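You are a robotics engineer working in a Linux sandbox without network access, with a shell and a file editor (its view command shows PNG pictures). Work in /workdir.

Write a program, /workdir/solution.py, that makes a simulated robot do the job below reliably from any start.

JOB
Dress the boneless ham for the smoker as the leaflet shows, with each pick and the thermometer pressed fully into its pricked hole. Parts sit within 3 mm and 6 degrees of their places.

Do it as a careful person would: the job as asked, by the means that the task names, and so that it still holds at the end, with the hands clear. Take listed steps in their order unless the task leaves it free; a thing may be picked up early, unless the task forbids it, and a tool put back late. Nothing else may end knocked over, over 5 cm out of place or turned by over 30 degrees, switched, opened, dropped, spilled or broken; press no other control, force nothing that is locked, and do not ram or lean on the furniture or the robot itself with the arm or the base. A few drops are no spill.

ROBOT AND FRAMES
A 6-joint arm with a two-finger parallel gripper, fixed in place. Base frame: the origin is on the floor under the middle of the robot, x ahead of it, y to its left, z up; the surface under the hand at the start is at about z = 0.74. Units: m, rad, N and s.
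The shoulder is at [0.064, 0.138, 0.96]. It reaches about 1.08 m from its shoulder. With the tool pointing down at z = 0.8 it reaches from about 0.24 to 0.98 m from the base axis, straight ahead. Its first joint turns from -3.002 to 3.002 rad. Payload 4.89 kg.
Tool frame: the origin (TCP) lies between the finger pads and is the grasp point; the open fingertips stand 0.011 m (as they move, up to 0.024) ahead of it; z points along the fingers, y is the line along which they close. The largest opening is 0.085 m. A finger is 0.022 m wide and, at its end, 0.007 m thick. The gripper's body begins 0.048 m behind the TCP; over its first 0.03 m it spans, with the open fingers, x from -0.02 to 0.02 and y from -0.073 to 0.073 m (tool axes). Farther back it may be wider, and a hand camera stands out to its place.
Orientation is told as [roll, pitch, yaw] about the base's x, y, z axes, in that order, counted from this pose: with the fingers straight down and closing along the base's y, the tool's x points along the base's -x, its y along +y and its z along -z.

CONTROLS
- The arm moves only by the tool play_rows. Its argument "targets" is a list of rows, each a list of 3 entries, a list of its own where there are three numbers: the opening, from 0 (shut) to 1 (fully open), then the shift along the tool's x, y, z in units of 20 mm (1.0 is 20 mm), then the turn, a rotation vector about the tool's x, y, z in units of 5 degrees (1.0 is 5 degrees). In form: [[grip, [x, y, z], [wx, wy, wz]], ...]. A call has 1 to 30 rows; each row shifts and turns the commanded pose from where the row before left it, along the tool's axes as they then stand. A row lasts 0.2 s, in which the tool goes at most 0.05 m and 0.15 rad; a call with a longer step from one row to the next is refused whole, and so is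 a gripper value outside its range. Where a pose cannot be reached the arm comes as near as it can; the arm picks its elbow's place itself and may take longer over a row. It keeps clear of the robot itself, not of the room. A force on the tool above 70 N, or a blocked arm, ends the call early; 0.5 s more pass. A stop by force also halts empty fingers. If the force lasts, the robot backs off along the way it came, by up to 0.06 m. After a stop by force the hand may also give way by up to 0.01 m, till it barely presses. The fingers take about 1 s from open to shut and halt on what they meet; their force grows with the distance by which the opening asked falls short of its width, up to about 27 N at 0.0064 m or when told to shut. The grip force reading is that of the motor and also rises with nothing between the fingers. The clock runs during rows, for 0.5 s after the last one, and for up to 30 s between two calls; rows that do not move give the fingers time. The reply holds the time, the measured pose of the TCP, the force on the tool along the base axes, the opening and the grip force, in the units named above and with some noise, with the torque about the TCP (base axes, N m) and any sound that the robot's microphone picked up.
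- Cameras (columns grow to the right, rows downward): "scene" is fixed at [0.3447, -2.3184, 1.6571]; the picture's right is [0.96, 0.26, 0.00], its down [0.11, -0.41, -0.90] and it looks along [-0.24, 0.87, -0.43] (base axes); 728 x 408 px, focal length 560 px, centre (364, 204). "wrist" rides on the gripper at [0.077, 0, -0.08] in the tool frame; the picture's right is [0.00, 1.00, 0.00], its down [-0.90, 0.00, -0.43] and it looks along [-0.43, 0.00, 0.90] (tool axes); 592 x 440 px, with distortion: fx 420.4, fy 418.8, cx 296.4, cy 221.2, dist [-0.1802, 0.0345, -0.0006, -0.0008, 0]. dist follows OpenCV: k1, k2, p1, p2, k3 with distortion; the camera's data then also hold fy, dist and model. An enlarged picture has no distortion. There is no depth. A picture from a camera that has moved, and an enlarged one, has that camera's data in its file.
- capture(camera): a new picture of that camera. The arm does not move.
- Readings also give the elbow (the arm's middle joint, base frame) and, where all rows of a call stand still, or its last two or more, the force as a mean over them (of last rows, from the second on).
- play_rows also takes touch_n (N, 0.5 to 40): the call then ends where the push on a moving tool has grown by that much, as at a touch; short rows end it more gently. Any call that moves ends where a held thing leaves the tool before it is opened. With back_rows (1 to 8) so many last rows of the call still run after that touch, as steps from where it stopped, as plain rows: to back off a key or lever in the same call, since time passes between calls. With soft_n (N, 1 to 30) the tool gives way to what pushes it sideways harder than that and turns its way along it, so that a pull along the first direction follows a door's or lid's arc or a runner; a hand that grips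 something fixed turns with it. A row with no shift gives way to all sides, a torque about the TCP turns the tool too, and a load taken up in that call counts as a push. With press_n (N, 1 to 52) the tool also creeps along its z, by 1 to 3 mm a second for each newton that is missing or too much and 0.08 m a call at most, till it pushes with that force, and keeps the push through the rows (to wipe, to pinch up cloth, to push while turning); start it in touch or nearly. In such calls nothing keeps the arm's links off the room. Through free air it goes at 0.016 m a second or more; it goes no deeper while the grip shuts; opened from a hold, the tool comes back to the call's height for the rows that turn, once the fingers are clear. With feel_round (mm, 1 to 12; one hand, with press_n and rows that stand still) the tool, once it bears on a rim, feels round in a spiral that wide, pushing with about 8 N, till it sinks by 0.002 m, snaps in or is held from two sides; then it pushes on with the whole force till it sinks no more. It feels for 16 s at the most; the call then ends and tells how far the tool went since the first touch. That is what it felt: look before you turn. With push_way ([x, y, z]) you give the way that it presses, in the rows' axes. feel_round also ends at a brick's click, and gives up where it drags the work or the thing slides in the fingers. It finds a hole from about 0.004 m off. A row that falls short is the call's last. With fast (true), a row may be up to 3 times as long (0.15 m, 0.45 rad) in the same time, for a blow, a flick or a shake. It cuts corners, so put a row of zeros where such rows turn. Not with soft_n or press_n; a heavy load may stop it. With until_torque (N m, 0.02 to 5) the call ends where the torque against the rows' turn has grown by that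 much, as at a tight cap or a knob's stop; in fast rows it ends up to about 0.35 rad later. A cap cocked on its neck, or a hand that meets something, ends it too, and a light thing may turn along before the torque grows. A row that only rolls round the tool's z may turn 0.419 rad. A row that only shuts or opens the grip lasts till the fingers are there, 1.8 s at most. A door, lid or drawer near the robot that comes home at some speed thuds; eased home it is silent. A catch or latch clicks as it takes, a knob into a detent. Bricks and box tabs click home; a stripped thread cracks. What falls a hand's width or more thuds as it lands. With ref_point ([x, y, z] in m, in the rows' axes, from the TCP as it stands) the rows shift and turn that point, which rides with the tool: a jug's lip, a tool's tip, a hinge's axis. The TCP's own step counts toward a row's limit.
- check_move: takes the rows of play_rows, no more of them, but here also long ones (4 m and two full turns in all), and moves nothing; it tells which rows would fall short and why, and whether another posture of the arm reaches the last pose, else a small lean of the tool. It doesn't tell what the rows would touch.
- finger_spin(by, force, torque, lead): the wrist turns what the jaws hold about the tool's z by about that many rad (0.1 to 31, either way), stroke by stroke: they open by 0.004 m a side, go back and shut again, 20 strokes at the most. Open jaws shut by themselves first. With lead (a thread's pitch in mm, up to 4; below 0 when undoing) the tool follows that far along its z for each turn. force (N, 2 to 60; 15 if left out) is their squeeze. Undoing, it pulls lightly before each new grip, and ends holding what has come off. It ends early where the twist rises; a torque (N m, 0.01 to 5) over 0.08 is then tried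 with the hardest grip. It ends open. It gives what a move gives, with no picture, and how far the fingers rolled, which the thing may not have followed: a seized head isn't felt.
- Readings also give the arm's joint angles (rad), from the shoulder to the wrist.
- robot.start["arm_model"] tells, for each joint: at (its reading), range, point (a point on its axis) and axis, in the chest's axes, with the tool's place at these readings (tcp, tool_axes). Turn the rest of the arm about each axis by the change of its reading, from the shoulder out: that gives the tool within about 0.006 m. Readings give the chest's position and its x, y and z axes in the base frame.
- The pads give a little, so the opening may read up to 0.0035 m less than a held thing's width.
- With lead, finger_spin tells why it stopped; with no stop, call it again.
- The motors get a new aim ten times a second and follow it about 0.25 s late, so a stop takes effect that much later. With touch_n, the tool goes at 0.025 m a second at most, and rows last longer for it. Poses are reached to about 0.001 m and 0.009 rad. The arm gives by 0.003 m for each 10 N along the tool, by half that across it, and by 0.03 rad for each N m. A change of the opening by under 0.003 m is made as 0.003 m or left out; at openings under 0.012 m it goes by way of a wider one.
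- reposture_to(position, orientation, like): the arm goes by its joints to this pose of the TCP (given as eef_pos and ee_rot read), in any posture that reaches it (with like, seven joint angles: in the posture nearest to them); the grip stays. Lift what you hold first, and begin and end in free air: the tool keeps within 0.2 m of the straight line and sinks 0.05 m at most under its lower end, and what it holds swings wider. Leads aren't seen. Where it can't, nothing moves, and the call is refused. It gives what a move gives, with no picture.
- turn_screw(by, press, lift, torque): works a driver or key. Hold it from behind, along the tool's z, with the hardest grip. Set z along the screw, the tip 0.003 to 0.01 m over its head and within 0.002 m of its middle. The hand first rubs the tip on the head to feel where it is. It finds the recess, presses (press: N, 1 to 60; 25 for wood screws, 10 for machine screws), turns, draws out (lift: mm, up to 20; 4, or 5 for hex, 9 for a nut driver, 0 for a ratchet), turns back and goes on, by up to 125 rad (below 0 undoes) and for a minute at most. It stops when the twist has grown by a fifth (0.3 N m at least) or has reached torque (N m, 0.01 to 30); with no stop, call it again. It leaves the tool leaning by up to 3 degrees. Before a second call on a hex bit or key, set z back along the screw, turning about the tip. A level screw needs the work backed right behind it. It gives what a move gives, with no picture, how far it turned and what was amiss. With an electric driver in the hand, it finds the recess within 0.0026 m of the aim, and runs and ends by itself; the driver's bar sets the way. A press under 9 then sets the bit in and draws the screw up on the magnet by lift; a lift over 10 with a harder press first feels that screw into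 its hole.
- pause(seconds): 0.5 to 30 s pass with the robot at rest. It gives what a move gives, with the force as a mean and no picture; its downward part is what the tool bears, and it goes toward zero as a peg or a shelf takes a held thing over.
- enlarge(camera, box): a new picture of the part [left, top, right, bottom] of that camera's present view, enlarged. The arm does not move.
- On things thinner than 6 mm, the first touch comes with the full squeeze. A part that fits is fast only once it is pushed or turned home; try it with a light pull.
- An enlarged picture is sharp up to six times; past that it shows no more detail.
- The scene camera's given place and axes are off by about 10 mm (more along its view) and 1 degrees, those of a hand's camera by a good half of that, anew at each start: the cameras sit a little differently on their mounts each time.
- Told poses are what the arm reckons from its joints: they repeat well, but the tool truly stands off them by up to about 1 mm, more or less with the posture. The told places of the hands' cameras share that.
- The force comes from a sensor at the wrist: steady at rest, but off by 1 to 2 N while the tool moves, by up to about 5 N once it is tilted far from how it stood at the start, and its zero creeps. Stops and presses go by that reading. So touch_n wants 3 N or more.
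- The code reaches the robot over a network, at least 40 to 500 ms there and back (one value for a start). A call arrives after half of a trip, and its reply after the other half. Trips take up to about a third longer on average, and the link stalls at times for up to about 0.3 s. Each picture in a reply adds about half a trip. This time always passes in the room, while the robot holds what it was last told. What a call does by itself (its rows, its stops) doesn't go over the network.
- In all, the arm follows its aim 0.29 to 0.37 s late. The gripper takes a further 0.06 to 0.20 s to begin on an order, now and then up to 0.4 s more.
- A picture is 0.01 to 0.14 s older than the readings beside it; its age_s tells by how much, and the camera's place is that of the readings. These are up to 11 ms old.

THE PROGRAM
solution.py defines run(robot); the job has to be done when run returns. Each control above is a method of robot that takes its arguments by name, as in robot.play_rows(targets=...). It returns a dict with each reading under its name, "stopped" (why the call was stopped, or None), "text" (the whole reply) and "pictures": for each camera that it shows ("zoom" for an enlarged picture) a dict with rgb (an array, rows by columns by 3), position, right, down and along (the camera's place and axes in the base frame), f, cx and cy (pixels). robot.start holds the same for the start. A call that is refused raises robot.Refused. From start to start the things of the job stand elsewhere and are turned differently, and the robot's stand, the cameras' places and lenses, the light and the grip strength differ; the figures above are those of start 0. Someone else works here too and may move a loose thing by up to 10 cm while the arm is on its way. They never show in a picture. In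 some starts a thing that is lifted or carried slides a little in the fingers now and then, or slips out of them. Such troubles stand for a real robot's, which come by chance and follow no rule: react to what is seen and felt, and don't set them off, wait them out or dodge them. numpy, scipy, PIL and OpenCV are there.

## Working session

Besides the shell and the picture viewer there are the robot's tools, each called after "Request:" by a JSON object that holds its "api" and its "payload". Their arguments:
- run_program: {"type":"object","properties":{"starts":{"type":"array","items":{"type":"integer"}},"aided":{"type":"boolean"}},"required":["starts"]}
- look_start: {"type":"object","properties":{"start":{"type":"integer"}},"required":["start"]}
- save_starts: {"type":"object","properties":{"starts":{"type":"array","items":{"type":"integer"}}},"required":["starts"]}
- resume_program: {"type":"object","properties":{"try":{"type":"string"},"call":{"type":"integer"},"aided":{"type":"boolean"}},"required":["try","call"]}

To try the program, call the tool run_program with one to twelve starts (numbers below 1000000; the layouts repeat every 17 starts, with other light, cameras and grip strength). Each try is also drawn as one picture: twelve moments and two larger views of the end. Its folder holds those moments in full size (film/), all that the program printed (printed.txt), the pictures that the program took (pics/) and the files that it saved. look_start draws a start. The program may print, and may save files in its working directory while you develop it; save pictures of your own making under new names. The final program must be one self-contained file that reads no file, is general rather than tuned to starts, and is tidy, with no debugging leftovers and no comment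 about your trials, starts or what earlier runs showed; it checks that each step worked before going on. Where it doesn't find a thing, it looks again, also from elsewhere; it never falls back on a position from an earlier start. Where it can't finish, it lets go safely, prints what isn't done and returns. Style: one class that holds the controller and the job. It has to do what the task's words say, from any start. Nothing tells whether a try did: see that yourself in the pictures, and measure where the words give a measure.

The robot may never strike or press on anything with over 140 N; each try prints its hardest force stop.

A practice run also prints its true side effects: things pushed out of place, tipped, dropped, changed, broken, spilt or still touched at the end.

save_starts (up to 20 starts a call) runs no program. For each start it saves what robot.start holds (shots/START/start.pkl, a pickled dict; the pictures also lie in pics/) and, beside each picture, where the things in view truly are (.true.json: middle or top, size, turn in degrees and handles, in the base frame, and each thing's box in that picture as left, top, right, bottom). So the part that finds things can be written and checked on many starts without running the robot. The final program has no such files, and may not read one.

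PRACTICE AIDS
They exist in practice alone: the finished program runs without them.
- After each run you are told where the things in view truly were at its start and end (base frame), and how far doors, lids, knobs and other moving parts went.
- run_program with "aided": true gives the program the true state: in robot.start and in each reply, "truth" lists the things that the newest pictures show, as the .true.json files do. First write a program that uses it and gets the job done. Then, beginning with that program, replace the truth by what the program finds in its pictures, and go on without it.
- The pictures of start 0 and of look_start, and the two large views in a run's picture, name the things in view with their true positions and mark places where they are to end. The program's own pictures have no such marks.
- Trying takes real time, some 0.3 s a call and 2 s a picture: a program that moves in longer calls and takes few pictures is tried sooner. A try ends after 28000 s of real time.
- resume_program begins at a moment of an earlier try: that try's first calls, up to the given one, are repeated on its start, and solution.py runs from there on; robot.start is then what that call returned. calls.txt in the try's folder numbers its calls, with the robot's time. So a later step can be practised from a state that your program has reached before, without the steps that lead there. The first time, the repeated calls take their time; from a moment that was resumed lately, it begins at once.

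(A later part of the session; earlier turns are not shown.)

```bash
cd /workdir && cat src/25_parts* 
```

```text
    # ---------------------------------------------------------------- finding the parts

    def patch_score(self, views, kind, centres):
        """How much the pictures show the colour of a part's head round each centre, and not beyond."""
        inner, outer, hole = {"ring": (25, 45, 4), "cherry": (7.5, 16, None), "kumquat": (7, 19, None),
                              "thermometer": (4, 30, None)}[kind]
        angle = np.linspace(0, 2 * np.pi, 12, endpoint=False)[:, None]
        total, weight = np.zeros(len(centres)), np.zeros(len(centres))
        for view in views:
            one, two = (EX, EY) if hole else across(unit(centres.mean(0) - view.at))
            circle = (np.cos(angle) * one + np.sin(angle) * two) * MM
            shown = self.visible(view, centres[:, None] + inner * circle + 4 * MM * UP)
            inside = self.sample(view, view.maps[kind], centres[:, None] + inner * circle)
            beyond = self.sample(view, view.maps[kind], centres[:, None] + outer * circle).mean(1)
            if hole:
                beyond = beyond + 0.5 * self.sample(view, view.maps[kind], centres[:, None] + hole * circle).mean(1)
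            total += (inside * shown).sum(1) / 12 - 0.7 * beyond * shown.mean(1)
            weight += shown.mean(1)
        return total / (weight + 0.35)

    def all_holes(self):
        return np.vstack([self.holes, self.placed(self.board, RACK_HOLES)])

    def hole_under(self, part):
        """The number of the hole that a pick or the thermometer stands in, if it does."""
        apart = np.linalg.norm((self.all_holes() - part.at)[:, :2], axis=1)
        return int(apart.argmin()) if apart.min() < 6 * MM and part.axis[2] < -0.9 else None

    def unlikeliness(self, kind, centres):
        """Zero for heads that rest on something or stand over a hole, one where none can be."""
        least, usual = {"ring": (2, 9), "thermometer": (5, 23)}.get(kind, (7, 12))
        local = (centres - [*self.board[:2], self.table]) @ turn(UP * self.board[2])
        gap = np.min([gap_to(solid.planes, centres) for solid in self.solids.values()]
                     + [part_gap(part, centres) + 3 * MM for part in self.home.values()], 0) / MM
        floating = np.clip((gap - usual) * 0.015, 0, 0.4)
        if kind != "ring":
            floating *= np.linalg.norm(centres[:, None, :2] - self.all_holes()[:, :2], axis=-1).min(1) > 7 * MM
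        possible = ((np.abs(local[:, 0]) < 0.7) & (local[:, 1] > -0.265) & (local[:, 1] < 0.3) & (gap > least)
                    & (gap < usual + 60))
        return np.where(possible, floating, 1.0)

    def unexplained(self, view, kind, known):
        """The colour map for a kind, without the leaflet's drawings and the known parts of a like colour."""
        image = view.maps[kind] * view.off_leaflet
        for part in known:
            if part.kind == kind or (part.kind, kind) == ("ring", "kumquat"):
                outline = cv2.convexHull(self.project(view, part_skin(part, 8 * MM))[0].astype(np.int32))
                covered = cv2.fillConvexPoly(np.zeros_like(image), outline, 1 if part.kind == kind else 0.45)
                image = np.maximum(image - cv2.dilate(covered, np.ones((5, 5))), 0)
        return image

    def find_heads(self, views, kind, known, within):
        """Likely centres of rings, fruit or dials with their scores, best first."""
        size = {"ring": 35, "thermometer": 8}.get(kind, 10) * MM
        heights = self.table + np.arange(4, 200, 2) * MM

        def score(centres):
            return self.patch_score(views, kind, centres) - self.unlikeliness(kind, centres)

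        seeds = []
        for view in views:
            radius = size * view.focal[0] / (view.at[2] - self.table)
            blobs = cv2.GaussianBlur(self.unexplained(view, kind, known), (0, 0),
                                     radius * (0.75 if kind == "ring" else 0.5))
            blobs += np.linspace(0, 1e-3, blobs.size, dtype=np.float32).reshape(blobs.shape)
            peaks = np.argwhere((blobs == cv2.dilate(blobs, np.ones((int(radius) | 1,) * 2))) & (blobs > 0.2))
            peaks = peaks[np.argsort(-blobs[tuple(peaks.T)])[:14]]
            for ray in self.rays(view, peaks[:, ::-1]) if len(peaks) else []:
                centres = view.at + ray * ((heights - view.at[2]) / min(ray[2], -0.05))[:, None]
                centres = centres[(self.unlikeliness(kind, centres) < 1) & within(centres)]
                if len(centres):
                    scores = score(centres)
                    seeds.append((centres[scores.argmax()], scores.max()))
        found = [climb(score, at, [size / 4] * 3, self.rng, 100, 4) for at, _ in spaced(seeds, 0.15, 0.7 * size)[:12]]
        return spaced(found, 0.3, (0.9 if kind == "ring" else 1.6) * size)

    def ring_score(self, views, centres, axes):
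        """How well rings at these poses lie within the yellow of the pictures."""
        angle = np.linspace(0, 2 * np.pi, 16, endpoint=False)[:, None, None]
        first = unit(np.cross(axes, across(axes[0])[0]))
        circle = np.cos(angle) * first + np.sin(angle) * np.cross(axes, first)
        points = centres + np.concatenate([radius * circle + along * axes for radius, along in
                                           MM * np.array([(33.5, -5), (33.5, 4), (16, -5), (16, 4), (25, 0)])])
        total, weight = np.zeros(len(centres)), np.zeros(len(centres))
        for view in views:
            shown = self.visible(view, points)
            total += (shown * self.sample(view, view.maps["ring"], points)).mean(0)
            weight += shown.mean(0)
        return total / (weight + 0.05)

    def shaft_score(self, views, kind, centres, axes):
        """How well stripes in the pictures fit the knob and stick, or the dial, stem and probe."""
        stations = [(along, radius) for form, low, high, radius, _ in SHAPES[kind] if form != "ball"
                    for along in np.arange(low + 3 * MM, high - 3 * MM, 4 * MM)]
        *_, length, radius, _ = SHAPES[kind][-1]
        stations = np.array(stations + [(length + 0.5 * MM, radius), (length + 3 * MM, radius)])
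        spine = centres[:, None] + stations[:, :1] * axes[:, None]
        total, weight = np.zeros(spine.shape[:2]), np.zeros(spine.shape[:2])
        for view in views:
            side = unit(np.cross(axes, centres - view.at))[:, None]
            shown = self.visible(view, spine)
            one, two = (self.sample(view, view.stripes, spine + way * side * stations[:, 1:] * 0.4)
                        - self.sample(view, view.stripes, spine + way * side * (stations[:, 1:] + 2.5 * MM))
                        for way in (1, -1))
            stripe = np.minimum(one, two) + 0.25 * (one + two)
            total += shown * np.clip(stripe.max(-1) + 0.5 * stripe[..., 0], -0.5, 1)
            weight += shown
        stripes = total / (weight + 0.5)
        return (stripes[:, :-2].sum(1) - np.maximum(stripes[:, -2:], 0).sum(1)) / (len(stations) - 2)

    def unrest(self, kind, centres, axes):
        """Zero for picks or thermometers that lie on two supports; it grows as they float or sink in."""
        gaps = []
        for form, low, high, radius, _ in SHAPES[kind]:
            whole = form == "ball" or radius > 20 * MM
            along = np.zeros(1) if whole else np.linspace(low + 2 * MM, high - MM, 5)
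            spine = centres[:, None] + along[:, None] * axes[:, None]
            gaps.append(gaps_to(self.obstacles(loose=False), spine) - radius)
        first, second, _ = np.sort(gaps, 0)
        return np.clip((np.maximum(-first, second) / MM - 3) * 0.04, 0, 0.6)

    def edge_scorer(self, views, part, freedom):
        """A function that tells how well the part's outline follows edges after small moves.

        Each row of the freedom is a shift and a turn; a move says how much of each is taken.
        """
        outlines = []
        for view in views:
            points, normals = part_outline(part, view.at)
            shown = self.visible(view, points)
            points, normals = points[shown], normals[shown]
            motions = freedom[:, None, :3] + np.cross(freedom[:, None, 3:], points - part.at)
            pixels = self.project(view, points)[0]
            rates = (self.project(view, points + 0.01 * motions)[0] - pixels) / 0.01
            x, y = unit(self.project(view, points + MM * normals)[0] - pixels).T
            outlines.append([a.astype(np.float32) for a in (pixels.ravel(), rates.reshape(len(freedom), -1),
                                                            np.c_[x * x - y * y, 2 * x * y].ravel())])
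        count = sum(len(pixels) for pixels, _, _ in outlines) / 2 + 30

        def score(moves, sharp=1):
            total = np.zeros(len(moves))
            for view, (pixels, rates, facing) in zip(views, outlines):
                if len(pixels):
                    spots = (pixels + moves.astype(np.float32) @ rates).reshape(len(moves), -1, 2)
                    total += cv2.remap(view.grain[sharp], spots, None, cv2.INTER_LINEAR).reshape(len(moves), -1) @ facing
            return total / count

        return score

    def search_edges(self, views, guess, freedom):
        """The pose within this freedom of a guess in which the part's outline follows edges best."""
        def shifted(part, move):
            step = move @ freedom
            return Record(kind=part.kind, at=part.at + step[:3], axis=turn(step[3:]) @ part.axis)

        score, ones = self.edge_scorer(views, guess, freedom), np.ones(len(freedom))
        moves = self.rng.standard_normal((6000, len(ones))) * np.linspace(0, 1.5, 6000)[:, None] ** 0.5
        for spread in (0.35, 0.25, 0.15):
            best = moves[np.argsort(-score(moves, 0))[:100]]
            moves = np.vstack([best, np.repeat(best, 20, 0) + spread * self.rng.standard_normal((2000, len(ones)))])
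        scores = score(moves, 0)
        top = np.argsort(-scores)[:200]
        found = []
        for move, _ in spaced(zip(moves[top], scores[top]), -1, 0.5)[:3]:
            part = shifted(guess, move)
            move, match = climb(self.edge_scorer(views, part, freedom), 0 * ones, 0.15 * ones, self.rng, 300, 5)
            found.append(shifted(part, move))
            found[-1].match = match
        return max(found, key=lambda part: part.match)

    def refit(self, views, guess, shift, lean):
        """The part where the pictures show it, within about this shift and lean of a guess."""
        freedom = np.zeros((5, 6))
        freedom[:3, :3], freedom[3:, 3:] = shift * np.eye(3), lean * np.array(across(guess.axis))
        found = self.search_edges(views, guess, freedom)
        part = self.fit_edges(views, found, 1.2 * MM, 2 * MM)
        part.match = found.match
        return part

    def find_edges(self, view, part, span):
        """Points on a part's outline with their normals, and how far off and how clear the edge is at each."""
        points, normals = part_outline(part, view.at)
        shown = self.visible(view, points + span * normals) & self.visible(view, points - span * normals)
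        points, normals = points[shown], normals[shown]
        pixel = self.project(view, part.at)[1] / view.focal[0]
        width = max(span, 2 * pixel)
        offsets = np.arange(-int(width / pixel * 2) - 1, int(width / pixel * 2) + 2) * pixel / 2
        colours = self.sample(view, view.edges, points[:, None] + offsets[:, None] * normals[:, None])
        slope = (np.linalg.norm(colours[:, 2:] - colours[:, :-2], axis=-1)
                 / (colours[..., 0].mean(1, keepdims=True) + 25))
        peak = (slope[:, 1:-1] >= slope[:, :-2]) & (slope[:, 1:-1] >= slope[:, 2:])
        best = (peak * np.sqrt(slope[:, 1:-1]) * np.exp(-0.7 * (offsets[2:-2] / width) ** 2)).argmax(1)
        before, top, after = (slope[np.arange(len(best)), best + k] for k in range(3))
        fraction = np.clip((after - before) / (4 * top - 2 * after - 2 * before + 1e-9), -1, 1)
        return (points, normals, offsets[best + 2] + fraction * pixel / 2,
                np.clip(top / 0.06 - 0.3, 0, 1) * peak.any(1), np.full(len(points), pixel + 0.2 * MM))

    def fit_edges(self, views, guess, reach=3 * MM, slack=10 * MM, firm=None, jaws=None):
        """The part moved onto its edges in the pictures, with the share of them that fits as its quality.

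        It is held firm along one direction if that is given, and may be squashed along the line of the jaws.
        """
        part = Record(kind=guess.kind, at=guess.at, axis=guess.axis, quality=0.0)
        prior = np.diag(np.array([slack] * 3 + [slack / 0.04] * 2 + [0.1]) ** -2.0)
        if firm is not None:
            prior[:3, :3] += np.outer(firm, firm) / (0.1 * MM) ** 2
        for span in np.r_[reach, reach, reach * 0.6, reach * 0.6, [1.0 * MM] * 3]:
            found = [self.find_edges(view, part, span) for view in views]
            if sum(len(edges[0]) for edges in found) < 20:
                return part
            points, normals, misses, weights, noise = (np.concatenate(x) for x in zip(*found))
            first, second = across(part.axis)
            lever = np.cross(points - part.at, normals)
            squash = 0 * misses if jaws is None else ((points - part.at) @ jaws) * (normals @ jaws)
            rows, misses = np.c_[normals, lever @ first, lever @ second, squash] / noise[:, None], misses / noise
            back = np.cross(part.axis, guess.axis)
            pull = prior @ np.r_[guess.at - part.at, back @ first, back @ second, 0]
            step = np.zeros(6)
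            for scale in span / MM * np.array([1.2, 0.7, 0.5]):
                trust = weights / (1 + ((misses - rows @ step) / scale) ** 2) ** 2
                step = np.linalg.solve(rows.T * trust @ rows + prior, rows.T * trust @ misses + pull)
            part.at, part.axis = part.at + step[:3], turn(step[3] * first + step[4] * second) @ part.axis
        part.quality = float(np.mean(weights * (np.abs(misses - rows @ step) < 0.8)))
        return part

    def pose_guesses(self, views, kind, centre):
        """Rough poses of the part whose head is near this centre."""
        if kind == "ring":
            poses = [climb(lambda x: self.ring_score(views, x[:, :3], unit(np.c_[x[:, 3:], -np.ones(len(x))])),
                           [*centre, 0, 0], [4 * MM] * 3 + [lean] * 2, self.rng, 200)[0] for lean in (0.1, 0.6)]
            return [(centre, -UP)] + [(x[:3], unit(np.r_[x[3:], -1])) for x in poses]

        def score(x):
            axes = heading(x[:, 3], x[:, 4])
            return self.shaft_score(views, kind, x[:, :3], axes) - self.unrest(kind, x[:, :3], axes)

        slack, tries, count, rounds = (5 * MM, 4, 300, 6) if kind == "thermometer" else (MM, 2, 150, 3)
        yaw, dip, back = box_corners([np.arange(0, 360, 3) * DEG, np.arange(-33, 40, 6) * DEG,
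                                      (0, 0.015, 0.03) if kind == "thermometer" else (0,)]).T
        poses = np.c_[centre - back[:, None] * heading(yaw, dip), yaw, dip]
        scores = score(poses)
        guesses = []
        for _ in range(tries):
            best = scores.argmax()
            x, _ = climb(score, poses[best], [slack] * 3 + [4 * DEG, 5 * DEG], self.rng, count, rounds)
            guesses.append((x[:3] if kind == "thermometer" else centre, heading(*x[3:])))
            scores[(np.cos(yaw - yaw[best]) > 0.94) & (back == back[best])] = -1
        for hole in self.all_holes():
            if np.linalg.norm((centre - hole)[:2]) < 6 * MM + 2 * slack and centre[2] > hole[2]:
                guesses.append((np.r_[hole[:2], centre[2]], -UP))
        return guesses

    def fit_part(self, views, kind, centre):
        """The best fitting pose of the part whose head is near this centre."""
        round_about = centre + 8 * MM * UP + box_corners([(-0.02, 0, 0.02), (-0.02, 0, 0.02), (0,)])
        views = sorted((view for view in views if self.visible(view, round_about).any()),
                       key=lambda view: np.linalg.norm(view.at - centre))[:5]
        known = [part for part in self.loose if part.kind == kind and overlaps(part, kind, centre)]
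        guesses = [Record(kind=kind, at=at, axis=axis) for at, axis in self.pose_guesses(views, kind, centre)]
        shift, lean = {"ring": (2, 4), "thermometer": (5, 4)}.get(kind, (1.5, 4))
        fits = [self.refit(views, guess, shift * MM, lean * DEG) for guess in guesses + known]
        for part in fits:
            pose = part.at[None], part.axis[None]
            if kind == "ring":
                bonus = self.ring_score(views, *pose)[0] - 0.5
            elif self.hole_under(part) is not None:
                bonus = 0.2
            else:
                bonus = 0.5 * self.shaft_score(views, kind, *pose)[0] - self.unrest(kind, *pose)[0]
            part.merit = 2 * part.match + bonus
        return max(fits, key=lambda part: part.merit)

    def find_parts(self, views, middle=None):
        """The parts that these pictures show, near this middle or anywhere, and that are not yet home."""
        def within(centres):
            return middle is None or np.linalg.norm(centres - middle, axis=-1) < 0.14

        parts = []
        for kind, holes in STEPS:
            wanted, known, fits, found = len(self.missing(kind, holes)), [*self.home.values(), *parts], [], []
            for at, score in self.find_heads(views, kind, known, within) if wanted else []:
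                sure = [part for part in found if part.merit > 1.6]
                if len(sure) < wanted and not any(overlaps(other, kind, at) for other in known + sure):
                    fits.append(self.fit_part(views, kind, at))
                    fits[-1].merit += 0.5 * score
                    found = []
                    for part in sorted(fits, key=lambda fit: -fit.merit):
                        if part.merit > 1.05 and not any(overlaps(other, kind, part.at) for other in known + found):
                            found.append(part)
            parts += found[:wanted]
        return parts
```

```bash
cd /workdir && cat src/30_look* src/40_plan*
```

```text
    # ---------------------------------------------------------------- looking round

    def picture(self):
        """A picture from the hand's camera; further moves count from the pose that it gives."""
        view = self.make_view(self.robot.capture(camera="wrist")["pictures"]["wrist"])
        self.aim, self.aim_axes = self.at, self.axes
        if self.wood is not None:
            self.aim, self.aim_axes = view.tool_at, view.tool_axes
            self.prepare(view)
        return view

    def look(self, target, offset, roll=None):
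        """A picture of a point from this offset, or from the nearest side that the arm can get to."""
        roll = np.clip(self.roll_of(self.aim, self.aim_axes), -2, 2) if roll is None else roll
        spins = turn(np.arange(0, 360, 10)[:, None] * DEG * UP)
        outward = (target + offset - self.arm.pivot) * [1, 1, 0]
        easier = unit(outward) * np.sign(0.55 - np.linalg.norm(outward)) + 0.3 * UP
        for pull in np.arange(0, 0.4, 0.025):
            eye = target + offset + pull * easier
            along = unit(target - eye)
            axes = np.array([*across(along), along]).T @ spins @ LENS_AXES.T
            at = eye - axes @ LENS
            cost = 3 * np.arccos(-axes[:, 2, 2]) ** 2 + np.abs(self.roll_of(at, axes) - roll)
            for best in np.argsort(cost):
                pose = at[best:best + 1], axes[best:best + 1]
                if self.reachable(at[best] + [[0, 0, 0], [0, 0, 0.03]], axes[best]).all() and self.clearance(*pose)[0] > 28 * MM:
                    self.travel(at[best], axes[best])
                    return self.picture()
        raise Trouble("there is no place to look from")

    def search_ham(self):
        """Looks down along arcs round the arm's foot, from the start outward, till the ham shows."""
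        start = bearing(self.at - self.arm.pivot)
        for far, turned in itertools.product((0.6, 0.75, 0.45), np.array([0, 30, -30, 60, -60, 90, -90]) * DEG):
            if not turned or -30 * DEG < start + turned < 80 * DEG:
                spot = np.r_[(self.arm.pivot + far * heading(start + turned))[:2], TABLE_HEIGHT]
                view = self.look(spot, 0.53 * UP, roll=0)
                if self.find_ham(view):
                    return view
        raise Trouble("the ham is not to be seen")

    def on_board(self, x, y, z=0.0):
        return self.placed(self.board, np.array([[x, y, z]]))[0]

    def find_work_place(self):
        """Finds the ham, calibrates the camera on it, and finds the board, the leaflet and the parts."""
        views = [self.search_ham()]
        self.table = TABLE_HEIGHT
        self.board = np.r_[self.ham.at[:2], self.ham.yaw]
        self.leaflet = np.r_[self.on_board(0, 0.17)[:2], self.ham.yaw]
        self.model_fixed_things()
        axes = turn(UP * self.ham.yaw)
        for attempt in range(3):
            for offset, roll in [((0, 0.03, 0.24), 0), ((0.07, -0.03, 0.23), -1.5), ((-0.07, -0.03, 0.23), 1.5),
                                 ((0, -0.16, 0.2), 0)]:
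                views.append(self.look(self.ham.at, axes @ offset + 0.03 * attempt * UP, roll))
            wide = self.survey_views(attempt)
            views += wide
            if self.calibrate(views):
                for view in views:
                    self.place_view(view)
                if self.find_board(wide) > 0.3:
                    break
        else:
            raise Trouble("the ham's holes and the racks can't be made out")
        self.find_leaflet(wide)
        self.model_fixed_things()
        self.find_wood(wide)
        self.loose = self.find_parts([self.prepare(view) for view in views[1:]])

    def survey_views(self, variant):
        """Pictures that cover the board and the table round it; each variant has them from other places."""
        shift, lean = (0.07 * heading(self.board[2] + k * variant) * min(variant, 1) for k in (2.4, 4.0))
        views = []
        for x, y, from_x, from_y in [(-0.3, -0.07, 0, -0.03), (-0.3, 0.07, -0.03, 0.03), (0.1, 0.07, 0.05, 0.02),
                                     (0.2275, 0.06, 0, 0.04), (0.42, 0.05, 0.02, 0), (0.42, -0.1, 0.03, -0.02),
                                     (0.2275, -0.09, 0, -0.04), (0.05, -0.12, 0.05, -0.06)]:
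            offset = turn(UP * self.board[2]) @ [from_x, from_y, 0.42]
            views.append(self.look(self.on_board(x, y) + shift, offset + lean, roll=0))
        return views

    def survey(self):
        self.surveys += 1
        self.loose = self.find_parts(self.survey_views(self.surveys))

    def close_views(self, part, count):
        """Pictures of a part from sides that lie well apart and that nothing fixed hides it from."""
        skin = part_skin(part, 6 * MM)
        ways = heading(*box_corners([self.board[2] + np.arange(0, 360, 30) * DEG, np.array([-80, -68, -56]) * DEG]).T)
        middle = (part.at + part_tip(part)) / 2
        worth = []
        for eye in middle + 0.24 * ways:
            rays = (skin - eye).astype(np.float32)
            hidden = np.min([ray_entry(solid.planes, eye, rays) for solid in self.solids.values()], 0) < 0.985
            far = np.linalg.norm((eye - self.arm.pivot)[:2])
            worth.append(1 - hidden.mean() - 2 * max(abs(far - 0.55) - 0.17, 0))
        worth = np.array(worth) + 0.03 * self.rng.random(len(ways))
        views = []
        for _ in range(count):
            views.append(self.look(middle, 0.24 * ways[worth.argmax()]))
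            worth -= 0.7 * np.maximum(1 - np.linalg.norm(ways - unit(views[-1].at - middle), axis=1) / 0.75, 0)
        return views

    def examine(self, part):
        """Looks closely at a loose part and its neighbours; gives the part as it now lies, and the pictures."""
        views = self.close_views(part, 3)
        found = self.find_parts(views, part.at)
        unseen = [other for other in self.loose if np.linalg.norm(other.at - part.at) > 0.03
                  and not any(overlaps(new, other.kind, other.at) for new in found)
                  and self.may_be_there(views, other)]
        self.loose = []
        for kind, holes in STEPS:
            self.loose += [other for other in found + unseen if other.kind == kind][:len(self.missing(kind, holes))]
        same = [new for new in found if new.kind == part.kind]
        if not same:
            raise Trouble(f"the {part.kind} is no longer there")
        return min(same, key=lambda new: np.linalg.norm(new.at - part.at)), views

    def may_be_there(self, views, part):
        """False where the pictures show a part's place well, and it is empty."""
        showing = [view for view in views if self.visible(view, part_skin(part, 8 * MM)).mean() > 0.6]
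        return len(showing) < 2 or self.refit(showing, part, 1.5 * MM, 3 * DEG).match > 0.25

    def seen_near(self, view, part, shifts, turns):
        """The part where one picture shows it, after about these shifts and turns at most."""
        freedom = np.array([np.r_[shift, 0, 0, 0] for shift in shifts] + [np.r_[0, 0, 0, spin] for spin in turns])
        return self.search_edges([view], part, freedom)

    def see_held(self):
        """The held part as a new picture shows it, in tool axes, with how well it matches."""
        view = self.picture()
        part, jaws = moved(self.held, view.tool_at, view.tool_axes), view.tool_axes[:, 1]
        sight, lean = unit(part.at - view.at), (8 if part.kind in PICKS else 3) * DEG
        found = self.seen_near(view, part, [3 * MM * np.cross(sight, jaws), 0.7 * MM * jaws, 0.7 * MM * sight],
                               [lean * jaws, 0.6 * lean * np.cross(jaws, part.axis)])
        slide = found.at - part.at
        found.at = found.at - sight * (slide @ sight)
        slid = np.linalg.norm(found.at - part.at) > 1.5 * MM
        fit = self.fit_edges([view], found, MM, 2 * MM, None if slid else sight, jaws)
        return moved(fit, -view.tool_at @ view.tool_axes, view.tool_axes.T), found.match

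    def find_released(self, part, hole):
        """Where the part just let go at this hole has come to rest."""
        view = self.picture()
        seat = self.holes[hole] + SEAT[part.kind] * UP
        ahead = unit((seat - view.at) * [1, 1, 0])
        aside, half = np.cross(UP, ahead), (part.at[2] - seat[2]) / 2 * UP
        if part.kind == "ring":
            found = self.seen_near(view, Record(kind="ring", at=seat, axis=-UP), [2 * MM * ahead, 2 * MM * aside], [])
        else:
            found = self.seen_near(view, Record(kind=part.kind, at=seat + half, axis=-UP),
                                   [half, MM * aside, 0.3 * MM * ahead], [DEG * ahead, DEG * aside])
        fit = self.fit_edges([view], found, MM, 2 * MM, UP if part.kind == "ring" else ahead)
        if found.match > 0.3 and self.hole_reached(fit, [hole]) is not None:
            self.loose.append(fit)
            return fit
        self.loose.append(part)
        return self.examine(part)[0]

    def inspect(self):
        """Checks in two pictures that all that was placed is still so; what is not counts as loose again."""
        self.asked = WIDEST
        views = [self.look(self.ham.at, turn(UP * self.ham.yaw) @ [x, -0.04, 0.25]) for x in (-0.09, 0.09)]
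        for (kind, hole), part in list(self.home.items()):
            fit = self.refit(views, part, MM, 2 * DEG)
            off = fit.at - self.holes[hole] - SEAT[kind] * UP
            if fit.match < 0.25 or np.linalg.norm(off[:2]) > 2.5 * MM or abs(off[2]) > 3.5 * MM:
                del self.home[kind, hole]
                self.loose.append(part)

    # ---------------------------------------------------------------- planning

    def grip_choices(self, part):
        """All the ways to set the jaws on a part, with what each is good for and its cost in free air."""
        first, second = across(part.axis)
        steep = abs(part.axis[2]) > 0.8
        rolls = np.arange(0, 360, 15) if steep else np.add.outer((0, 180), (0, -15, 15, -30, 30)).ravel()
        tilts = (0, -12, 12) if part.kind == "ring" else (0, -15, 15, -30, 30, -40, 40, -50, 50)
        columns = []
        for name, station, width, skews, reluctance in GRIPS[part.kind]:
            roll, skew, tilt, shift, depth, spare = box_corners(
                [rolls * DEG, np.array(skews) * DEG, np.array(tilts) * DEG, np.array([0, -4, 4, -7, 7]) * MM,
                 np.array([3, 6, 9]) * MM, np.array([14, 8, 4]) * MM]).T
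            jaws = (np.cos(skew)[:, None] * (np.cos(roll)[:, None] * first + np.sin(roll)[:, None] * second)
                    + np.sin(skew)[:, None] * part.axis)
            back = unit(UP - jaws * jaws[:, 2:])
            way = -np.cos(tilt)[:, None] * back + np.sin(tilt)[:, None] * np.cross(back, jaws)
            axes = np.stack([np.cross(jaws, way), jaws, way], -1)
            at = (part.at + station * MM * part.axis + shift[:, None] * axes[..., 0]
                  + (depth - finger_reach(width * MM))[:, None] * way)
            ahead, _, along = (part.axis @ axes).T
            lean = np.arctan2(ahead, along)
            square = (name == "head") & (np.abs(skew) < 11 * DEG)
            direct = square & ((lean > 15 * DEG) & (lean < 48 * DEG) | (part.kind == "ring"))
            pivot = square & (lean > 15 * DEG) & (lean < 117 * DEG) & (part.kind in PICKS)
            use = np.select([direct, pivot], [PLACE, PIVOT], LAY_DOWN)
            cost = (reluctance + np.choose(use, [0, 1, 4]) + 3 * np.abs(skew) + 0.6 * np.abs(tilt)
                    + 2 * np.abs(jaws[:, 2]) + np.abs(shift) / (6 * MM) + np.abs(depth - 7 * MM) / (6 * MM)
                    + ((14 * MM - spare) / (8 * MM)) ** 2 + direct * (part.kind != "ring") * 2 * np.abs(lean - 30 * DEG)
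                    + 0.15 * np.abs(self.roll_of(at, axes)) + 0.25 * self.setbacks * self.rng.random(len(at)))
            keep = np.abs(jaws[:, 2]) < 0.55
            columns.append([x[keep] for x in (cost, at, axes, back, use, np.full(len(at), width * MM),
                                              np.full(len(at), station * MM),
                                              np.minimum(width * MM + spare, WIDEST))])
        return Record(**dict(zip(("cost", "at", "axes", "back", "use", "width", "station", "opening"),
                                 map(np.concatenate, zip(*columns)))))

    def plan_grip(self, part, most=np.inf):
        """The cheapest grip on a part that the hand has room for, or None."""
        choices = self.grip_choices(part)
        fixed, others = self.obstacles(loose=False), [other for other in self.loose if other is not part]
        tips = np.stack([np.stack([x + 0 * choices.width, side * (choices.opening / 2 + out),
                                   finger_reach(choices.opening)], -1)
                         for x in (-11 * MM, 11 * MM) for side in (1, -1) for out in (0, 6.8 * MM)], 1)
        possible = np.flatnonzero((choices.cost < most) & (gaps_to(fixed, carried(choices.at, choices.axes, tips)) > MM))
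        possible = possible[self.reachable(choices.at[possible], choices.axes[possible])]
        possible = possible[np.argsort(choices.cost[possible])]
        best = None
        for first in range(0, len(possible), 200):
            batch = possible[first:first + 200]
            if choices.cost[batch[0]] >= most:
                break
            bound = choices.cost[batch].copy()
            for opening in np.unique(choices.opening[batch]):
                rows = choices.opening[batch] == opening
                skin = carried(choices.at[batch[rows]], choices.axes[batch[rows]], self.hand_model(opening).sparse)
                bound[rows] += crowding(gaps_to(fixed, skin), gaps_to(others, skin), gaps_to([part], skin))
            for number in np.argsort(bound):
                if bound[number] >= most:
                    break
                grip = Record(**{name: values[batch[number]] for name, values in vars(choices).items()})
                self.weigh_grip(grip, part, fixed, others)
                if grip.cost < most:
                    best, most = grip, grip.cost - 0.3
        return best

    def weigh_grip(self, grip, part, fixed, others):
        """Adds to a grip's cost for what its way in and out comes close to, and notes a part in the way."""
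        rises = np.array([0, 5, 12, 22, 35, 50, 65])[:, None] * MM * grip.back
        axes = np.tile(grip.axes, (len(rises), 1, 1))
        open_hand = carried(grip.at + rises, axes, self.hand_model(grip.opening).dense).reshape(1, -1, 3)
        shut_hand = carried(grip.at[None], axes[:1], self.hand_model(grip.width).dense)
        hand = np.hstack([open_hand, shut_hand])
        lifted = gaps_to(fixed, (part_skin(part) + rises[:, None]).astype(np.float32))
        gaps = [gaps_to([other], hand)[0] for other in others] + [FAR]
        grip.blocker = others[int(np.argmin(gaps))] if min(gaps) < -BRUSH else None
        grip.cost += (crowding(gaps_to(fixed, hand)[0], min(gaps), gaps_to([part], open_hand)[0])
                      + max(min(lifted[0], 0) - lifted.min(), 0) / (1.5 * MM))
        if not self.reachable(grip.at + rises[-1], grip.axes):
            grip.cost = np.inf

    def plan_pivot(self):
        """Poses that rest the held pick's knob on an edge and swing the hand round the fruit."""
        held, dip = self.held, 25 * DEG
        start = np.arctan2(held.axis[0], held.axis[2])
        knob = KNOB_REST[held.kind]
        edges = [(self.on_board(*BOARD_BOXES[3, :2].mean(1) + 18 * MM * heading(yaw)[:2], BOARD_BOXES[3, 2, 1]), yaw)
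                 for yaw in np.arange(4) * np.pi / 2]
        edges += [(self.on_board(BOARD_BOXES[rack, 0, side], y, BOARD_BOXES[rack, 2, 1]), np.pi * (1 - side))
                  for rack, side in ((1, 0), (2, 1)) for y in (-0.07, 0, 0.07)]
        plans = []
        for (edge, yaw), end in itertools.product(edges, np.array([30, 38, 46]) * DEG):
            yaw, leans = yaw + self.board[2], np.linspace(start, end, 14)
            centre = edge + knob * heading(yaw, dip) + 6 * MM * heading(yaw, dip - np.pi / 2)
            ahead, way = heading(yaw, dip + leans - np.pi / 2), heading(yaw, dip + leans)
            axes = np.stack([ahead, np.cross(way, ahead), way], -1)
            at = centre - axes @ held.at
            if self.reachable(at, axes).all():
                resting = part_skin(Record(kind=held.kind, at=centre, axis=heading(yaw, dip)))
                hand = carried(at[::-3], axes[::-3], self.hand_model(self.opening).dense)
                gap = gaps_to(self.obstacles(loose=False), hand).min()
                room = min(gaps_to(self.loose, hand).min(), gaps_to(self.loose, resting[None])[0])
                if gap > 1.5 * MM and room > 3 * MM:
                    cost = (end / (8 * DEG) + max(4 - gap / MM, 0) + max(15 - room / MM, 0) / 5
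                            + 0.3 * abs(self.roll_of(at[0], axes[0])) + 2 * np.linalg.norm(at[0] - self.at))
                    plans.append((cost, (at, axes)))
        return min(plans, key=lambda plan: plan[0])[1] if plans else None

    def plan_placing(self, centre):
        """The hand's axes in which it can best hold its part upright with the head at this centre."""
        held = self.held
        axes = turn(np.arange(0, 360, 7.5)[:, None] * DEG * UP) @ shortest_turn(TOOL_DOWN @ held.axis, -UP) @ TOOL_DOWN
        at = centre - axes @ held.at
        gap = np.minimum(self.clearance(at, axes, self.opening), self.clearance(at, axes, self.release_opening()))
        cost = (np.maximum(8 - gap / MM, 0) + 0.3 * np.abs(self.roll_of(at, axes) - self.roll_of(self.aim, self.aim_axes))
                + 2 * np.maximum(np.abs(self.roll_of(at, axes)) - 2.4, 0))
        good = self.reachable(at, axes) & self.reachable(at + 0.06 * UP, axes) & (gap > MM)
        if not good.any():
            raise Trouble(f"the hand has no room to set the {held.kind} in")
        return axes[np.where(good, cost, np.inf).argmin()]

    def release_opening(self):
        return min(self.opening + 11 * MM, WIDEST)

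    def plan_lay_down(self):
        """A pose from which to let go of the held part so that it comes to lie in the open."""
        held = self.held
        spots = self.placed(self.board, box_corners([(-0.33, -0.29, -0.25, -0.21), (-0.09, -0.045, 0, 0.045, 0.09), (0.012,)]))
        spots = np.vstack([spots, self.placed(self.board, box_corners([(-0.46, 0.46), (-0.12, -0.04, 0.04), (0,)]))])
        yaw, pitch = box_corners([np.arange(0, 360, 20) * DEG, np.arange(-60, 61, 10) * DEG]).T
        axes = hand_axes(yaw, pitch)
        lowest = [(points @ axes[:, 2].T).min(0) for points in
                  (part_skin(held), self.hand_model(self.opening).dense - MM * UP)]
        height = MM - np.minimum(lowest[0], lowest[1] - 1.5 * MM)
        middle = held.at + held.axis * part_length(held) / 4
        fall = height + axes[:, 2] @ held.at - SHAPES[held.kind][0][3] * (held.kind != "ring")
        slope = np.abs(axes[:, 2] @ held.axis)
        unease = fall / (5 * MM) + 3 * (1 - slope if held.kind == "ring" else slope) + np.abs(pitch)
        room = np.min([np.full(len(spots), 0.1)] + [part_gap(other, spots) for other in self.loose], 0)
        cost = unease + 40 * (0.1 - room[:, None]) + 3 * np.linalg.norm(spots - self.on_board(-0.26, 0), axis=1)[:, None]
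        at = spots[:, None] + height[:, None] * UP - (axes @ middle) * [1, 1, 0]
        axes = np.broadcast_to(axes, (*cost.shape, 3, 3))
        cost = cost + 0.3 * np.abs(self.roll_of(at, axes)) + 0.3 * self.rng.random(cost.shape)
        cost[~(self.reachable(at, axes) & self.reachable(at + 0.06 * UP, axes))] = np.inf
        clear = []
        for flat in np.argsort(cost, axis=None)[:1500]:
            pose = at.reshape(-1, 3)[flat], axes.reshape(-1, 3, 3)[flat]
            hand = carried(pose[0][None], pose[1][None], self.hand_model(self.release_opening()).dense)
            lying = moved(held, *pose)
            walls = [solid for name, solid in self.solids.items() if name not in ("table", "board")] + self.loose
            if (cost.flat[flat] < np.inf and gaps_to(self.obstacles(), hand)[0] > MM and gaps_to(walls, hand)[0] > 8 * MM
                    and gaps_to(walls, part_skin(lying)[None])[0] > 15 * MM):
                regrip = self.plan_grip(lying, most=5)
                clear.append(pose)
                if regrip and regrip.use != LAY_DOWN:
                    return pose
                if len(clear) > 30:
                    break
        if not clear:
            raise Trouble(f"there is no room to lay the {held.kind} down")
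        return clear[0]
```

```bash
cd /workdir && cat src/50_job* dev.py sm.py
```

```text
    # ---------------------------------------------------------------- handling the parts

    def holding(self):
        return self.opening > self.asked + 0.8 * MM and self.squeeze > 1.5

    def close_jaws(self, width):
        """Closes step by step, till the jaws hold the soft part without crushing it."""
        for short in np.array([0, 3.3, 6.6]) * MM:
            self.set_grip(width - short)
            if self.holding() and self.squeeze > 2.5:
                return

    def take(self, part, grip, views):
        """Picks a part up, after a last look that it still lies as it did."""
        self.asked = grip.opening
        self.travel(grip.at + HOVER * grip.back, grip.axes)
        view = self.picture()
        alone = self.seen_near(view, part, 2 * MM * np.array(across(unit(part.at - view.at))),
                               2 * DEG * np.array(across(part.axis)))
        if alone.match < 0.45 * part.match or np.linalg.norm(alone.at - part.at) > 2.5 * MM:
            raise Trouble(f"the {part.kind} has moved")
        at = grip.at + (self.fit_edges([*views, view], part, 1.5 * MM).at - part.at) * [1, 1, 0]
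        if not self.feel(at, grip.axes) and np.linalg.norm(self.at - at) > 2.5 * MM:
            self.lift(grip.back)
            raise Trouble(f"the fingers met something on the way to the {part.kind}")
        reached = self.at
        self.close_jaws(grip.width)
        if not self.holding() or abs(self.opening - grip.width) > 6 * MM:
            self.set_grip(grip.opening)
            self.lift(grip.back)
            raise Trouble(f"the jaws missed the {part.kind}")
        self.loose = [other for other in self.loose if other is not part]
        self.held = moved(part, (at - reached - grip.at) @ grip.axes, grip.axes.T)
        self.held.at[1] = -grip.station * self.held.axis[1]
        self.lift(grip.back)
        self.check_held()

    def check_held(self):
        if not self.holding():
            kind, self.held = self.held.kind, None
            raise Trouble(f"the {kind} slipped out of the fingers")

    def let_go(self):
        part = moved(self.held, self.at, self.axes)
        self.set_grip(self.release_opening())
        self.held = None
        self.lift()
        return part

    def lay_down(self):
        at, axes = self.plan_lay_down()
        self.travel(at + 40 * MM * UP, axes)
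        self.check_held()
        self.feel(at, axes, force=4.0)
        self.loose.append(self.let_go())

    def pivot(self):
        """Turns the held pick in the jaws, till it points nearly along the fingers."""
        plan = self.plan_pivot()
        if plan is None:
            raise Trouble("there is no free edge to turn the pick on")
        at, axes = plan
        self.travel(at[0] + 20 * MM * UP, axes[0])
        self.check_held()
        self.play([*self.line(at[0], step=4 * MM)[0][:-1], *at], [*self.line(at[0], axes[0], 4 * MM)[1][:-1], *axes], touch_n=12.0)
        swing = Rotation.from_matrix(axes[0].T @ self.axes).as_rotvec()[1]
        self.held.axis = turn(-swing * EY) @ self.held.axis
        self.lift(height=40 * MM)
        self.check_held()
        if self.held.axis[2] < np.cos(50 * DEG):
            raise Trouble("the hand met something while it turned the pick")

    def bring_over(self, centre, height):
        """Holds the part upright this high over a centre, measures it there, and gives the pose for the centre."""
        for _ in range(4):
            axes = self.plan_placing(centre)
            self.travel(centre + height * UP - axes @ self.held.at, axes)
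            self.check_held()
            seen, match = self.see_held()
            if match < 0.22:
                height += 15 * MM
                continue
            change, self.held = np.linalg.norm(part_tip(seen) - part_tip(self.held)), seen
            if change < 3 * MM:
                axes = shortest_turn(axes @ self.held.axis, -UP) @ axes
                return centre - axes @ self.held.at, axes
        raise Trouble(f"the {self.held.kind} can't be made out in the hand")

    def go_exactly(self, at, axes):
        """Goes to a pose, and counts the next move from where the tool has truly come to rest."""
        self.move(at, axes, step=8 * MM)
        self.aim = self.at

    def set_ring(self, hole):
        at, axes = self.bring_over(self.holes[hole] + SEAT["ring"] * UP, 35 * MM)
        self.go_exactly(at + 4 * MM * UP, axes)
        self.feel(at, force=4.0, step=MM)
        return self.let_go()

    def stick_in(self, hole):
        """Sets the held pick or thermometer part way into its hole, and lets it sink."""
        depth = 18 * MM if self.held.kind in PICKS else 25 * MM
        for along in np.array([0, 2.5, -2.5, 0, 4.5, -4.5]) * MM:
            at, axes = self.bring_over(self.holes[hole] + (part_length(self.held) - depth) * UP, depth + 20 * MM)
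            at = at + along * unit((axes @ (part_tip(self.held) - LENS)) * [1, 1, 0])
            self.go_exactly(at + (depth + 4 * MM) * UP, axes)
            if self.feel(at + (depth - 6 * MM) * UP, force=3.5, step=MM):
                self.feel(at, force=5.0, step=2 * MM)
            if self.at[2] < at[2] + depth - 9 * MM:
                seen, match = self.see_held()
                if match > 0.2 and np.linalg.norm(part_tip(seen) - part_tip(self.held)) < 7 * MM:
                    return self.let_go()
            self.lift(height=at[2] + depth + 20 * MM - self.aim[2])
        raise Trouble(f"the {self.held.kind} did not find its hole")

    def press_home(self, part, hole):
        """Presses a standing pick or thermometer down with the closed fingertips, till it sits."""
        seated = Record(kind=part.kind, at=self.holes[hole] + SEAT[part.kind] * UP, axis=-UP)
        top = seated.at + (finger_reach(0) + CROWN[part.kind]) * UP
        axes = hand_axes(np.arange(0, 360, 10) * DEG)
        at = np.tile(top, (len(axes), 1))
        self.loose = [other for other in self.loose if other is not part]
        cost = (np.maximum(10 - self.clearance(at, axes, 0.0) / MM, 0)
                + np.abs(self.roll_of(at, axes) - self.roll_of(self.aim, self.aim_axes)))
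        axes = axes[np.where(self.reachable(at, axes), cost, np.inf).argmin()]
        self.loose.append(part)
        proud = max(part.at[2] - seated.at[2], 0)
        self.asked = 0.0
        self.travel(top + (proud + 15 * MM) * UP, axes)
        self.set_grip(0)
        self.go_exactly(top + (proud + 4 * MM) * UP, axes)
        snaps = self.snaps
        for force in (17.0, 27.0):
            pressed = not self.feel(top - 14 * MM * UP, force=force, step=1.2 * MM)
            if self.snaps > snaps or not pressed:
                break
        short = self.at[2] - top[2]
        self.lift(height=proud + 40 * MM)
        if not pressed or abs(short) > 2.5 * MM:
            raise Trouble(f"the {part.kind} did not go home")
        self.loose.pop()
        self.home[part.kind, hole] = seated

    # ---------------------------------------------------------------- the job

    def hole_reached(self, part, holes):
        """The hole that a ring lies neatly round, or that a pick or the thermometer stands in."""
        for hole in holes:
            off = part.at - self.holes[hole] - SEAT[part.kind] * UP
            if part.kind == "ring":
                if np.linalg.norm(off[:2]) < 1.8 * MM and abs(off[2]) < 4 * MM and part.axis[2] < -0.995:
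                    return hole
            elif self.hole_under(part) == hole and off[2] > -6 * MM:
                return hole
        return None

    def choose_part(self, kind):
        """The loose part of this kind that is easiest to pick up, or one that is in its way."""
        parts = [part for part in self.loose if part.kind == kind]
        on_ham = [part for part in self.loose if part.at[2] > self.ham.at[2] and np.linalg.norm(part.at - self.ham.at) < 0.14]
        if on_ham:
            return on_ham[0]
        if not parts:
            raise Trouble(f"no loose {kind} is to be seen")
        best, most = parts[self.rng.integers(len(parts))], np.inf
        for part in parts:
            grip = self.plan_grip(part, most)
            if grip:
                best, most = grip.blocker or part, grip.cost - 0.3
        return best

    def advance(self, kind, holes):
        """Brings one part of this kind to one of these holes, or at least nearer to that."""
        part, views = self.examine(self.choose_part(kind))
        if part.kind != kind or self.hole_reached(part, holes) is None:
            grip = self.plan_grip(part)
            if grip is None:
                raise Trouble(f"the hand has no room to grip the {part.kind}")
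            self.take(part, grip, views)
            if part.kind != kind or grip.use == LAY_DOWN:
                return self.lay_down()
            if grip.use == PIVOT:
                self.pivot()
            part = self.set_ring(holes[0]) if kind == "ring" else self.stick_in(holes[0])
            part = self.find_released(part, holes[0])
        hole = self.hole_reached(part, holes)
        if hole is None:
            raise Trouble(f"the {kind} did not stay at its hole")
        if kind == "ring":
            self.loose = [other for other in self.loose if other is not part]
            self.home[kind, hole] = part
        else:
            self.press_home(part, hole)
        self.setbacks = 0

    def recover(self):
        """Frees the hand and looks the work place over anew."""
        self.settle()
        self.lift(height=30 * MM)
        if self.held and self.holding():
            return self.lay_down()
        self.held = None
        self.asked = WIDEST
        self.survey()

    def missing(self, kind, holes):
        return [hole for hole in holes if (kind, hole) not in self.home]

    def do_steps(self):
        """Works through the leaflet in its order, checking the ham after each step."""
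        trouble = None
        while self.tries < 60 and self.setbacks < 8:
            try:
                if trouble:
                    self.recover()
                    trouble = None
                kind, holes = next((step for step in STEPS if self.missing(*step)), STEPS[-1])
                self.tries += 1
                if self.missing(kind, holes):
                    self.advance(kind, self.missing(kind, holes))
                if not self.missing(kind, holes):
                    self.inspect()
                    if not any(self.missing(*step) for step in STEPS):
                        return
            except Trouble as new:
                trouble = new
                self.setbacks += 1
                print(f"Trying again: {new}.")
        raise Trouble("too many tries have failed")

    def withdraw(self):
        """Lays down what is still held and takes the hand clear of the work."""
        try:
            if self.held:
                self.lay_down()
            self.move(np.r_[self.aim[:2], max(self.aim[2], TABLE_HEIGHT + 0.27)])
        except (Trouble, self.robot.Refused) as trouble:
            print(f"The hand could not withdraw: {trouble}.")
        self.set_grip(WIDEST)

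    def dress(self):
        try:
            self.find_work_place()
            self.do_steps()
            print("The ham is dressed.")
        except (Trouble, self.robot.Refused) as trouble:
            left = ", ".join(f"{len(self.missing(*step))} x {step[0]}" for step in STEPS if self.missing(*step))
            print(f"Not done ({trouble}). Still to be placed: {left}.")
        self.withdraw()


def run(robot):
    HamDresser(robot).dress()


import pickle, time, traceback, copy, os
np.set_printoptions(precision=1, suppress=True, linewidth=200)
LOG, PICS, STATES = [], [], {}
OFF = {'ring': 0, 'cherry': .01, 'kumquat': .01, 'thermometer': .047}
class Proxy:
    n = 0; truth = []; t = 0
    def __init__(s, robot): s.r = robot; s.start = robot.start; s.Refused = robot.Refused
    def __getattr__(s, name):
        def call(**k):
            o = getattr(s.r, name)(**k); Proxy.n += 1; Proxy.t = o.get('time_s', Proxy.t)
            if name == 'capture': Proxy.truth = o.get('truth') or []
            if o['stopped'] and 'tool changed' not in o['stopped']: print('  stop:', o['stopped'][:90], 'F', np.array(o['ft_force']))
            for l in o['text'].split('\n'):
                if 'heard' in l: print('  !!', l[:60])
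            return o
        return call
def print(*a): LOG.append(f'{Proxy.n} ' + ' '.join(str(x) for x in a))
def terr(p):
    c = p.at + p.axis * OFF[p.kind]; T = [t for t in Proxy.truth if p.kind in t['name']]
    if not T: return ''
    t = min(T, key=lambda t: np.linalg.norm(t['centre'] - c))
    return f"err {(c - t['centre']) * 1000} dtilt {angle_between(p.axis, -UP) / DEG - t['tilt']:.0f} tilt {t['tilt']}"
class Dev(HamDresser):
    tag = ''
    def state(s): return copy.deepcopy({k: v for k, v in vars(s).items() if k not in ('robot', 'hands', 'rng')})
    def make_view(s, pic):
        PICS.append(dict(n=Proxy.n, pic={k: v for k, v in pic.items() if k != 'rgb'}, p=s.at.copy(), R=s.axes.copy(), w=s.opening, truth=Proxy.truth))
        return HamDresser.make_view(s, pic)
    def find_work_place(s):
        HamDresser.find_work_place(s); print('found', [p.kind[:2] + f'{p.merit:.1f}' for p in s.loose], 'table', round(s.table * 1000, 1))
    def find_board(s, v):
        q = HamDresser.find_board(s, v); print('board q', round(q, 2)); return q
    def survey(s):
        HamDresser.survey(s); print('survey', [p.kind[:2] + f'{p.merit:.1f}' for p in s.loose])
    def advance(s, kind, holes):
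        STATES[Proxy.n] = s.state(); print('== advance', kind, holes, f't={Proxy.t:.0f}'); return HamDresser.advance(s, kind, holes)
    def examine(s, part):
        STATES[Proxy.n] = s.state()
        p, v = HamDresser.examine(s, part); print('examine', p.kind, f'm{p.match:.2f} M{p.merit:.2f}', terr(p), 'moved', (p.at - part.at) * 1000); return p, v
    def take(s, part, g, views):
        a = part.axis @ g.axes
        print('take', part.kind, f'cost {g.cost:.1f}', 'DPL'[g.use], f'w {g.width*1000:.0f} open {g.opening*1000:.0f} lean {np.arctan2(a[0],a[2])/DEG:.0f} ay {a[1]:.2f} tilt {angle_between(g.axes[:,2],-UP)/DEG:.0f}', 'blocked' if g.blocker else '')
        HamDresser.take(s, part, g, views); print(f'  last look {s.last:.2f} held w {s.opening*1000:.1f} asked {s.asked*1000:.1f} f {s.squeeze:.1f}')
    def set_grip(s, w):
        HamDresser.set_grip(s, w)
        if s.tag == 'close' and w < 0: print(f'  grip {w*1000:.1f} -> {s.opening*1000:.1f} f {s.squeeze:.1f}')
    def close_jaws(s, w):
        s.tag = 'close'; HamDresser.close_jaws(s, w); s.tag = ''
    def see_held(s):
        STATES[Proxy.n] = s.state()
        b = s.held; h, q = HamDresser.see_held(s)
        print(f'measure m {q:.2f} lean {np.arctan2(h.axis[0],h.axis[2])/DEG:.0f}', 'dat', (h.at - b.at) * 1000, 'dtip', (part_tip(h) - part_tip(b)) * 1000, terr(moved(h, s.aim, s.aim_axes))); return h, q
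    def seen_near(s, *a):
        p = HamDresser.seen_near(s, *a); s.last = p.match; return p
    fits = None
    def refit(s, v, g, *a):
        p = HamDresser.refit(s, v, g, *a)
        if s.fits is not None: s.fits.append(f'{p.kind[0]}{p.match:.2f}{(p.at - g.at) * 1000}')
        return p
    skip = (); troubles = 0
    def choose_part(s, kind): return HamDresser.choose_part(s, kind)
    def recover(s):
        s.troubles += 1
        if s.troubles > MAXT: raise Abort()
        HamDresser.recover(s)
    def do_steps(s):
        mine = [st for st in STEPS if st[0] not in s.skip]; rest = [st for st in STEPS if st[0] in s.skip]
        STEPS[:] = mine + rest; s.n_mine = len(mine); HamDresser.do_steps(s)
    def inspect(s):
        STATES[Proxy.n] = s.state()
        n = len(s.home); s.fits = []; HamDresser.inspect(s); print('inspect', n, '->', len(s.home), ' '.join(s.fits)); s.fits = None
        if s.skip and not any(s.missing(*st) for st in STEPS[:s.n_mine]): raise Abort()
    def find_released(s, part, hole):
        STATES[Proxy.n] = s.state()
        p = HamDresser.find_released(s, part, hole); print('released', f'm{s.last:.2f}', 'off', (p.at - s.holes[hole] - SEAT[p.kind] * UP) * 1000, 'letgo', (part.at - s.holes[hole] - SEAT[p.kind] * UP) * 1000, terr(p)); return p
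    def go_exactly(s, at, axes):
        HamDresser.go_exactly(s, at, axes)
    def pivot(s): print('pivot'); HamDresser.pivot(s)
    def lay_down(s): print('lay down'); HamDresser.lay_down(s)
    def press_home(s, part, hole):
        print('press', f'proud {(part.at[2]-s.holes[hole][2]-SEAT[part.kind])*1000:.1f}'); HamDresser.press_home(s, part, hole)
    def feel(s, at, axes=None, force=6.0, step=5 * MM):
        r = HamDresser.feel(s, at, axes, force, step)
        print('  feel', force, r, (s.at - at) * 1000, 'F', s.force)
        return r
MAXT = 8
ONLY = {}
class Abort(BaseException): pass
def run(robot):
    s = Dev(Proxy(robot)); t0 = time.time()
    for k, v in ONLY.items():
        if np.linalg.norm(np.array(k) - s.at) < 0.002: Dev.skip = v
    try: s.dress()
    except BaseException: print(traceback.format_exc()[-900:])
    finally:
        print('end', f't={Proxy.t:.0f} real {time.time()-t0:.0f} cpu {time.process_time():.0f}')
        pickle.dump(dict(pics=PICS, states=STATES), open('log.pkl', 'wb')); open('log.txt', 'w').write('\n'.join(LOG) + '\n')
"""python sm.py RUN [starts]: one line per advance, plus the anomalies"""
import sys,glob,re,numpy as np
def vec(l,key):
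    m=re.search(key+r' \[([^\]]*)\]',l); return np.array(m.group(1).split(),float) if m else None
for d in sorted(glob.glob(f'runs/{sys.argv[1]}_start*'),key=lambda d:int(d.split('start')[1])):
    if len(sys.argv)>2 and d.split('start')[1] not in sys.argv[2:]: continue
    try: Ls=open(d+'/log.txt').read().split('\n')
    except OSError: print(d,'no log'); continue
    out=[];cur=''
    for l in Ls:
        w=l.split()
        if len(w)<2: continue
        if w[1]=='==': cur+=f' {w[0]}{w[3][0]}'
        elif w[1]=='take': cur+=w[5]+('' if w[7] in('22','70','42') else 'w'+w[7])+('b' if 'blocked' in l else '')+(w[2][0] if w[2][0]!=cur.split()[-1].strip('0123456789')[0] else '')
        elif w[1]=='measure':
            cur+='m'; e=vec(l,'err')
            if float(w[3])<0.28 or e is not None and np.linalg.norm(e)>2.5: out.append(l)
        elif w[1]=='examine':
            e=vec(l,'err')
            if e is not None and np.linalg.norm(e)>2.5 or np.linalg.norm(vec(l,'moved'))>25: out.append(l)
        elif w[1]=='feel':
            if w[2]=='3.5' and w[3]=='False': cur+='x'
            if w[2]=='27.0': cur+='!'
        elif w[1]=='released':
            o=vec(l,'off')
            if cur.split()[-1].strip('0123456789')[0]=='r' and np.linalg.norm(o[:2])>1.5: out.append(l)
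        elif w[1]=='inspect':
            if w[2]!=w[4]: out.append(l[:600])
        elif w[1]=='found':
            if l.count("'")!=26: out.append(l)
        elif w[1] in('Trying','Not','stop:','The') or 'Error' in l or 'Abort' in w[-1] or 'MOCK' in l or '!!' in l and 'snap' not in l: out.append(l[:150])
        elif w[1]=='end': end=l
    print(d[5:],end,'|',cur); print('\n'.join('     '+o[:200] for o in out if 'is dressed' not in o)) if len(out)>1 or not out or 'dressed' not in out[0] else None
```

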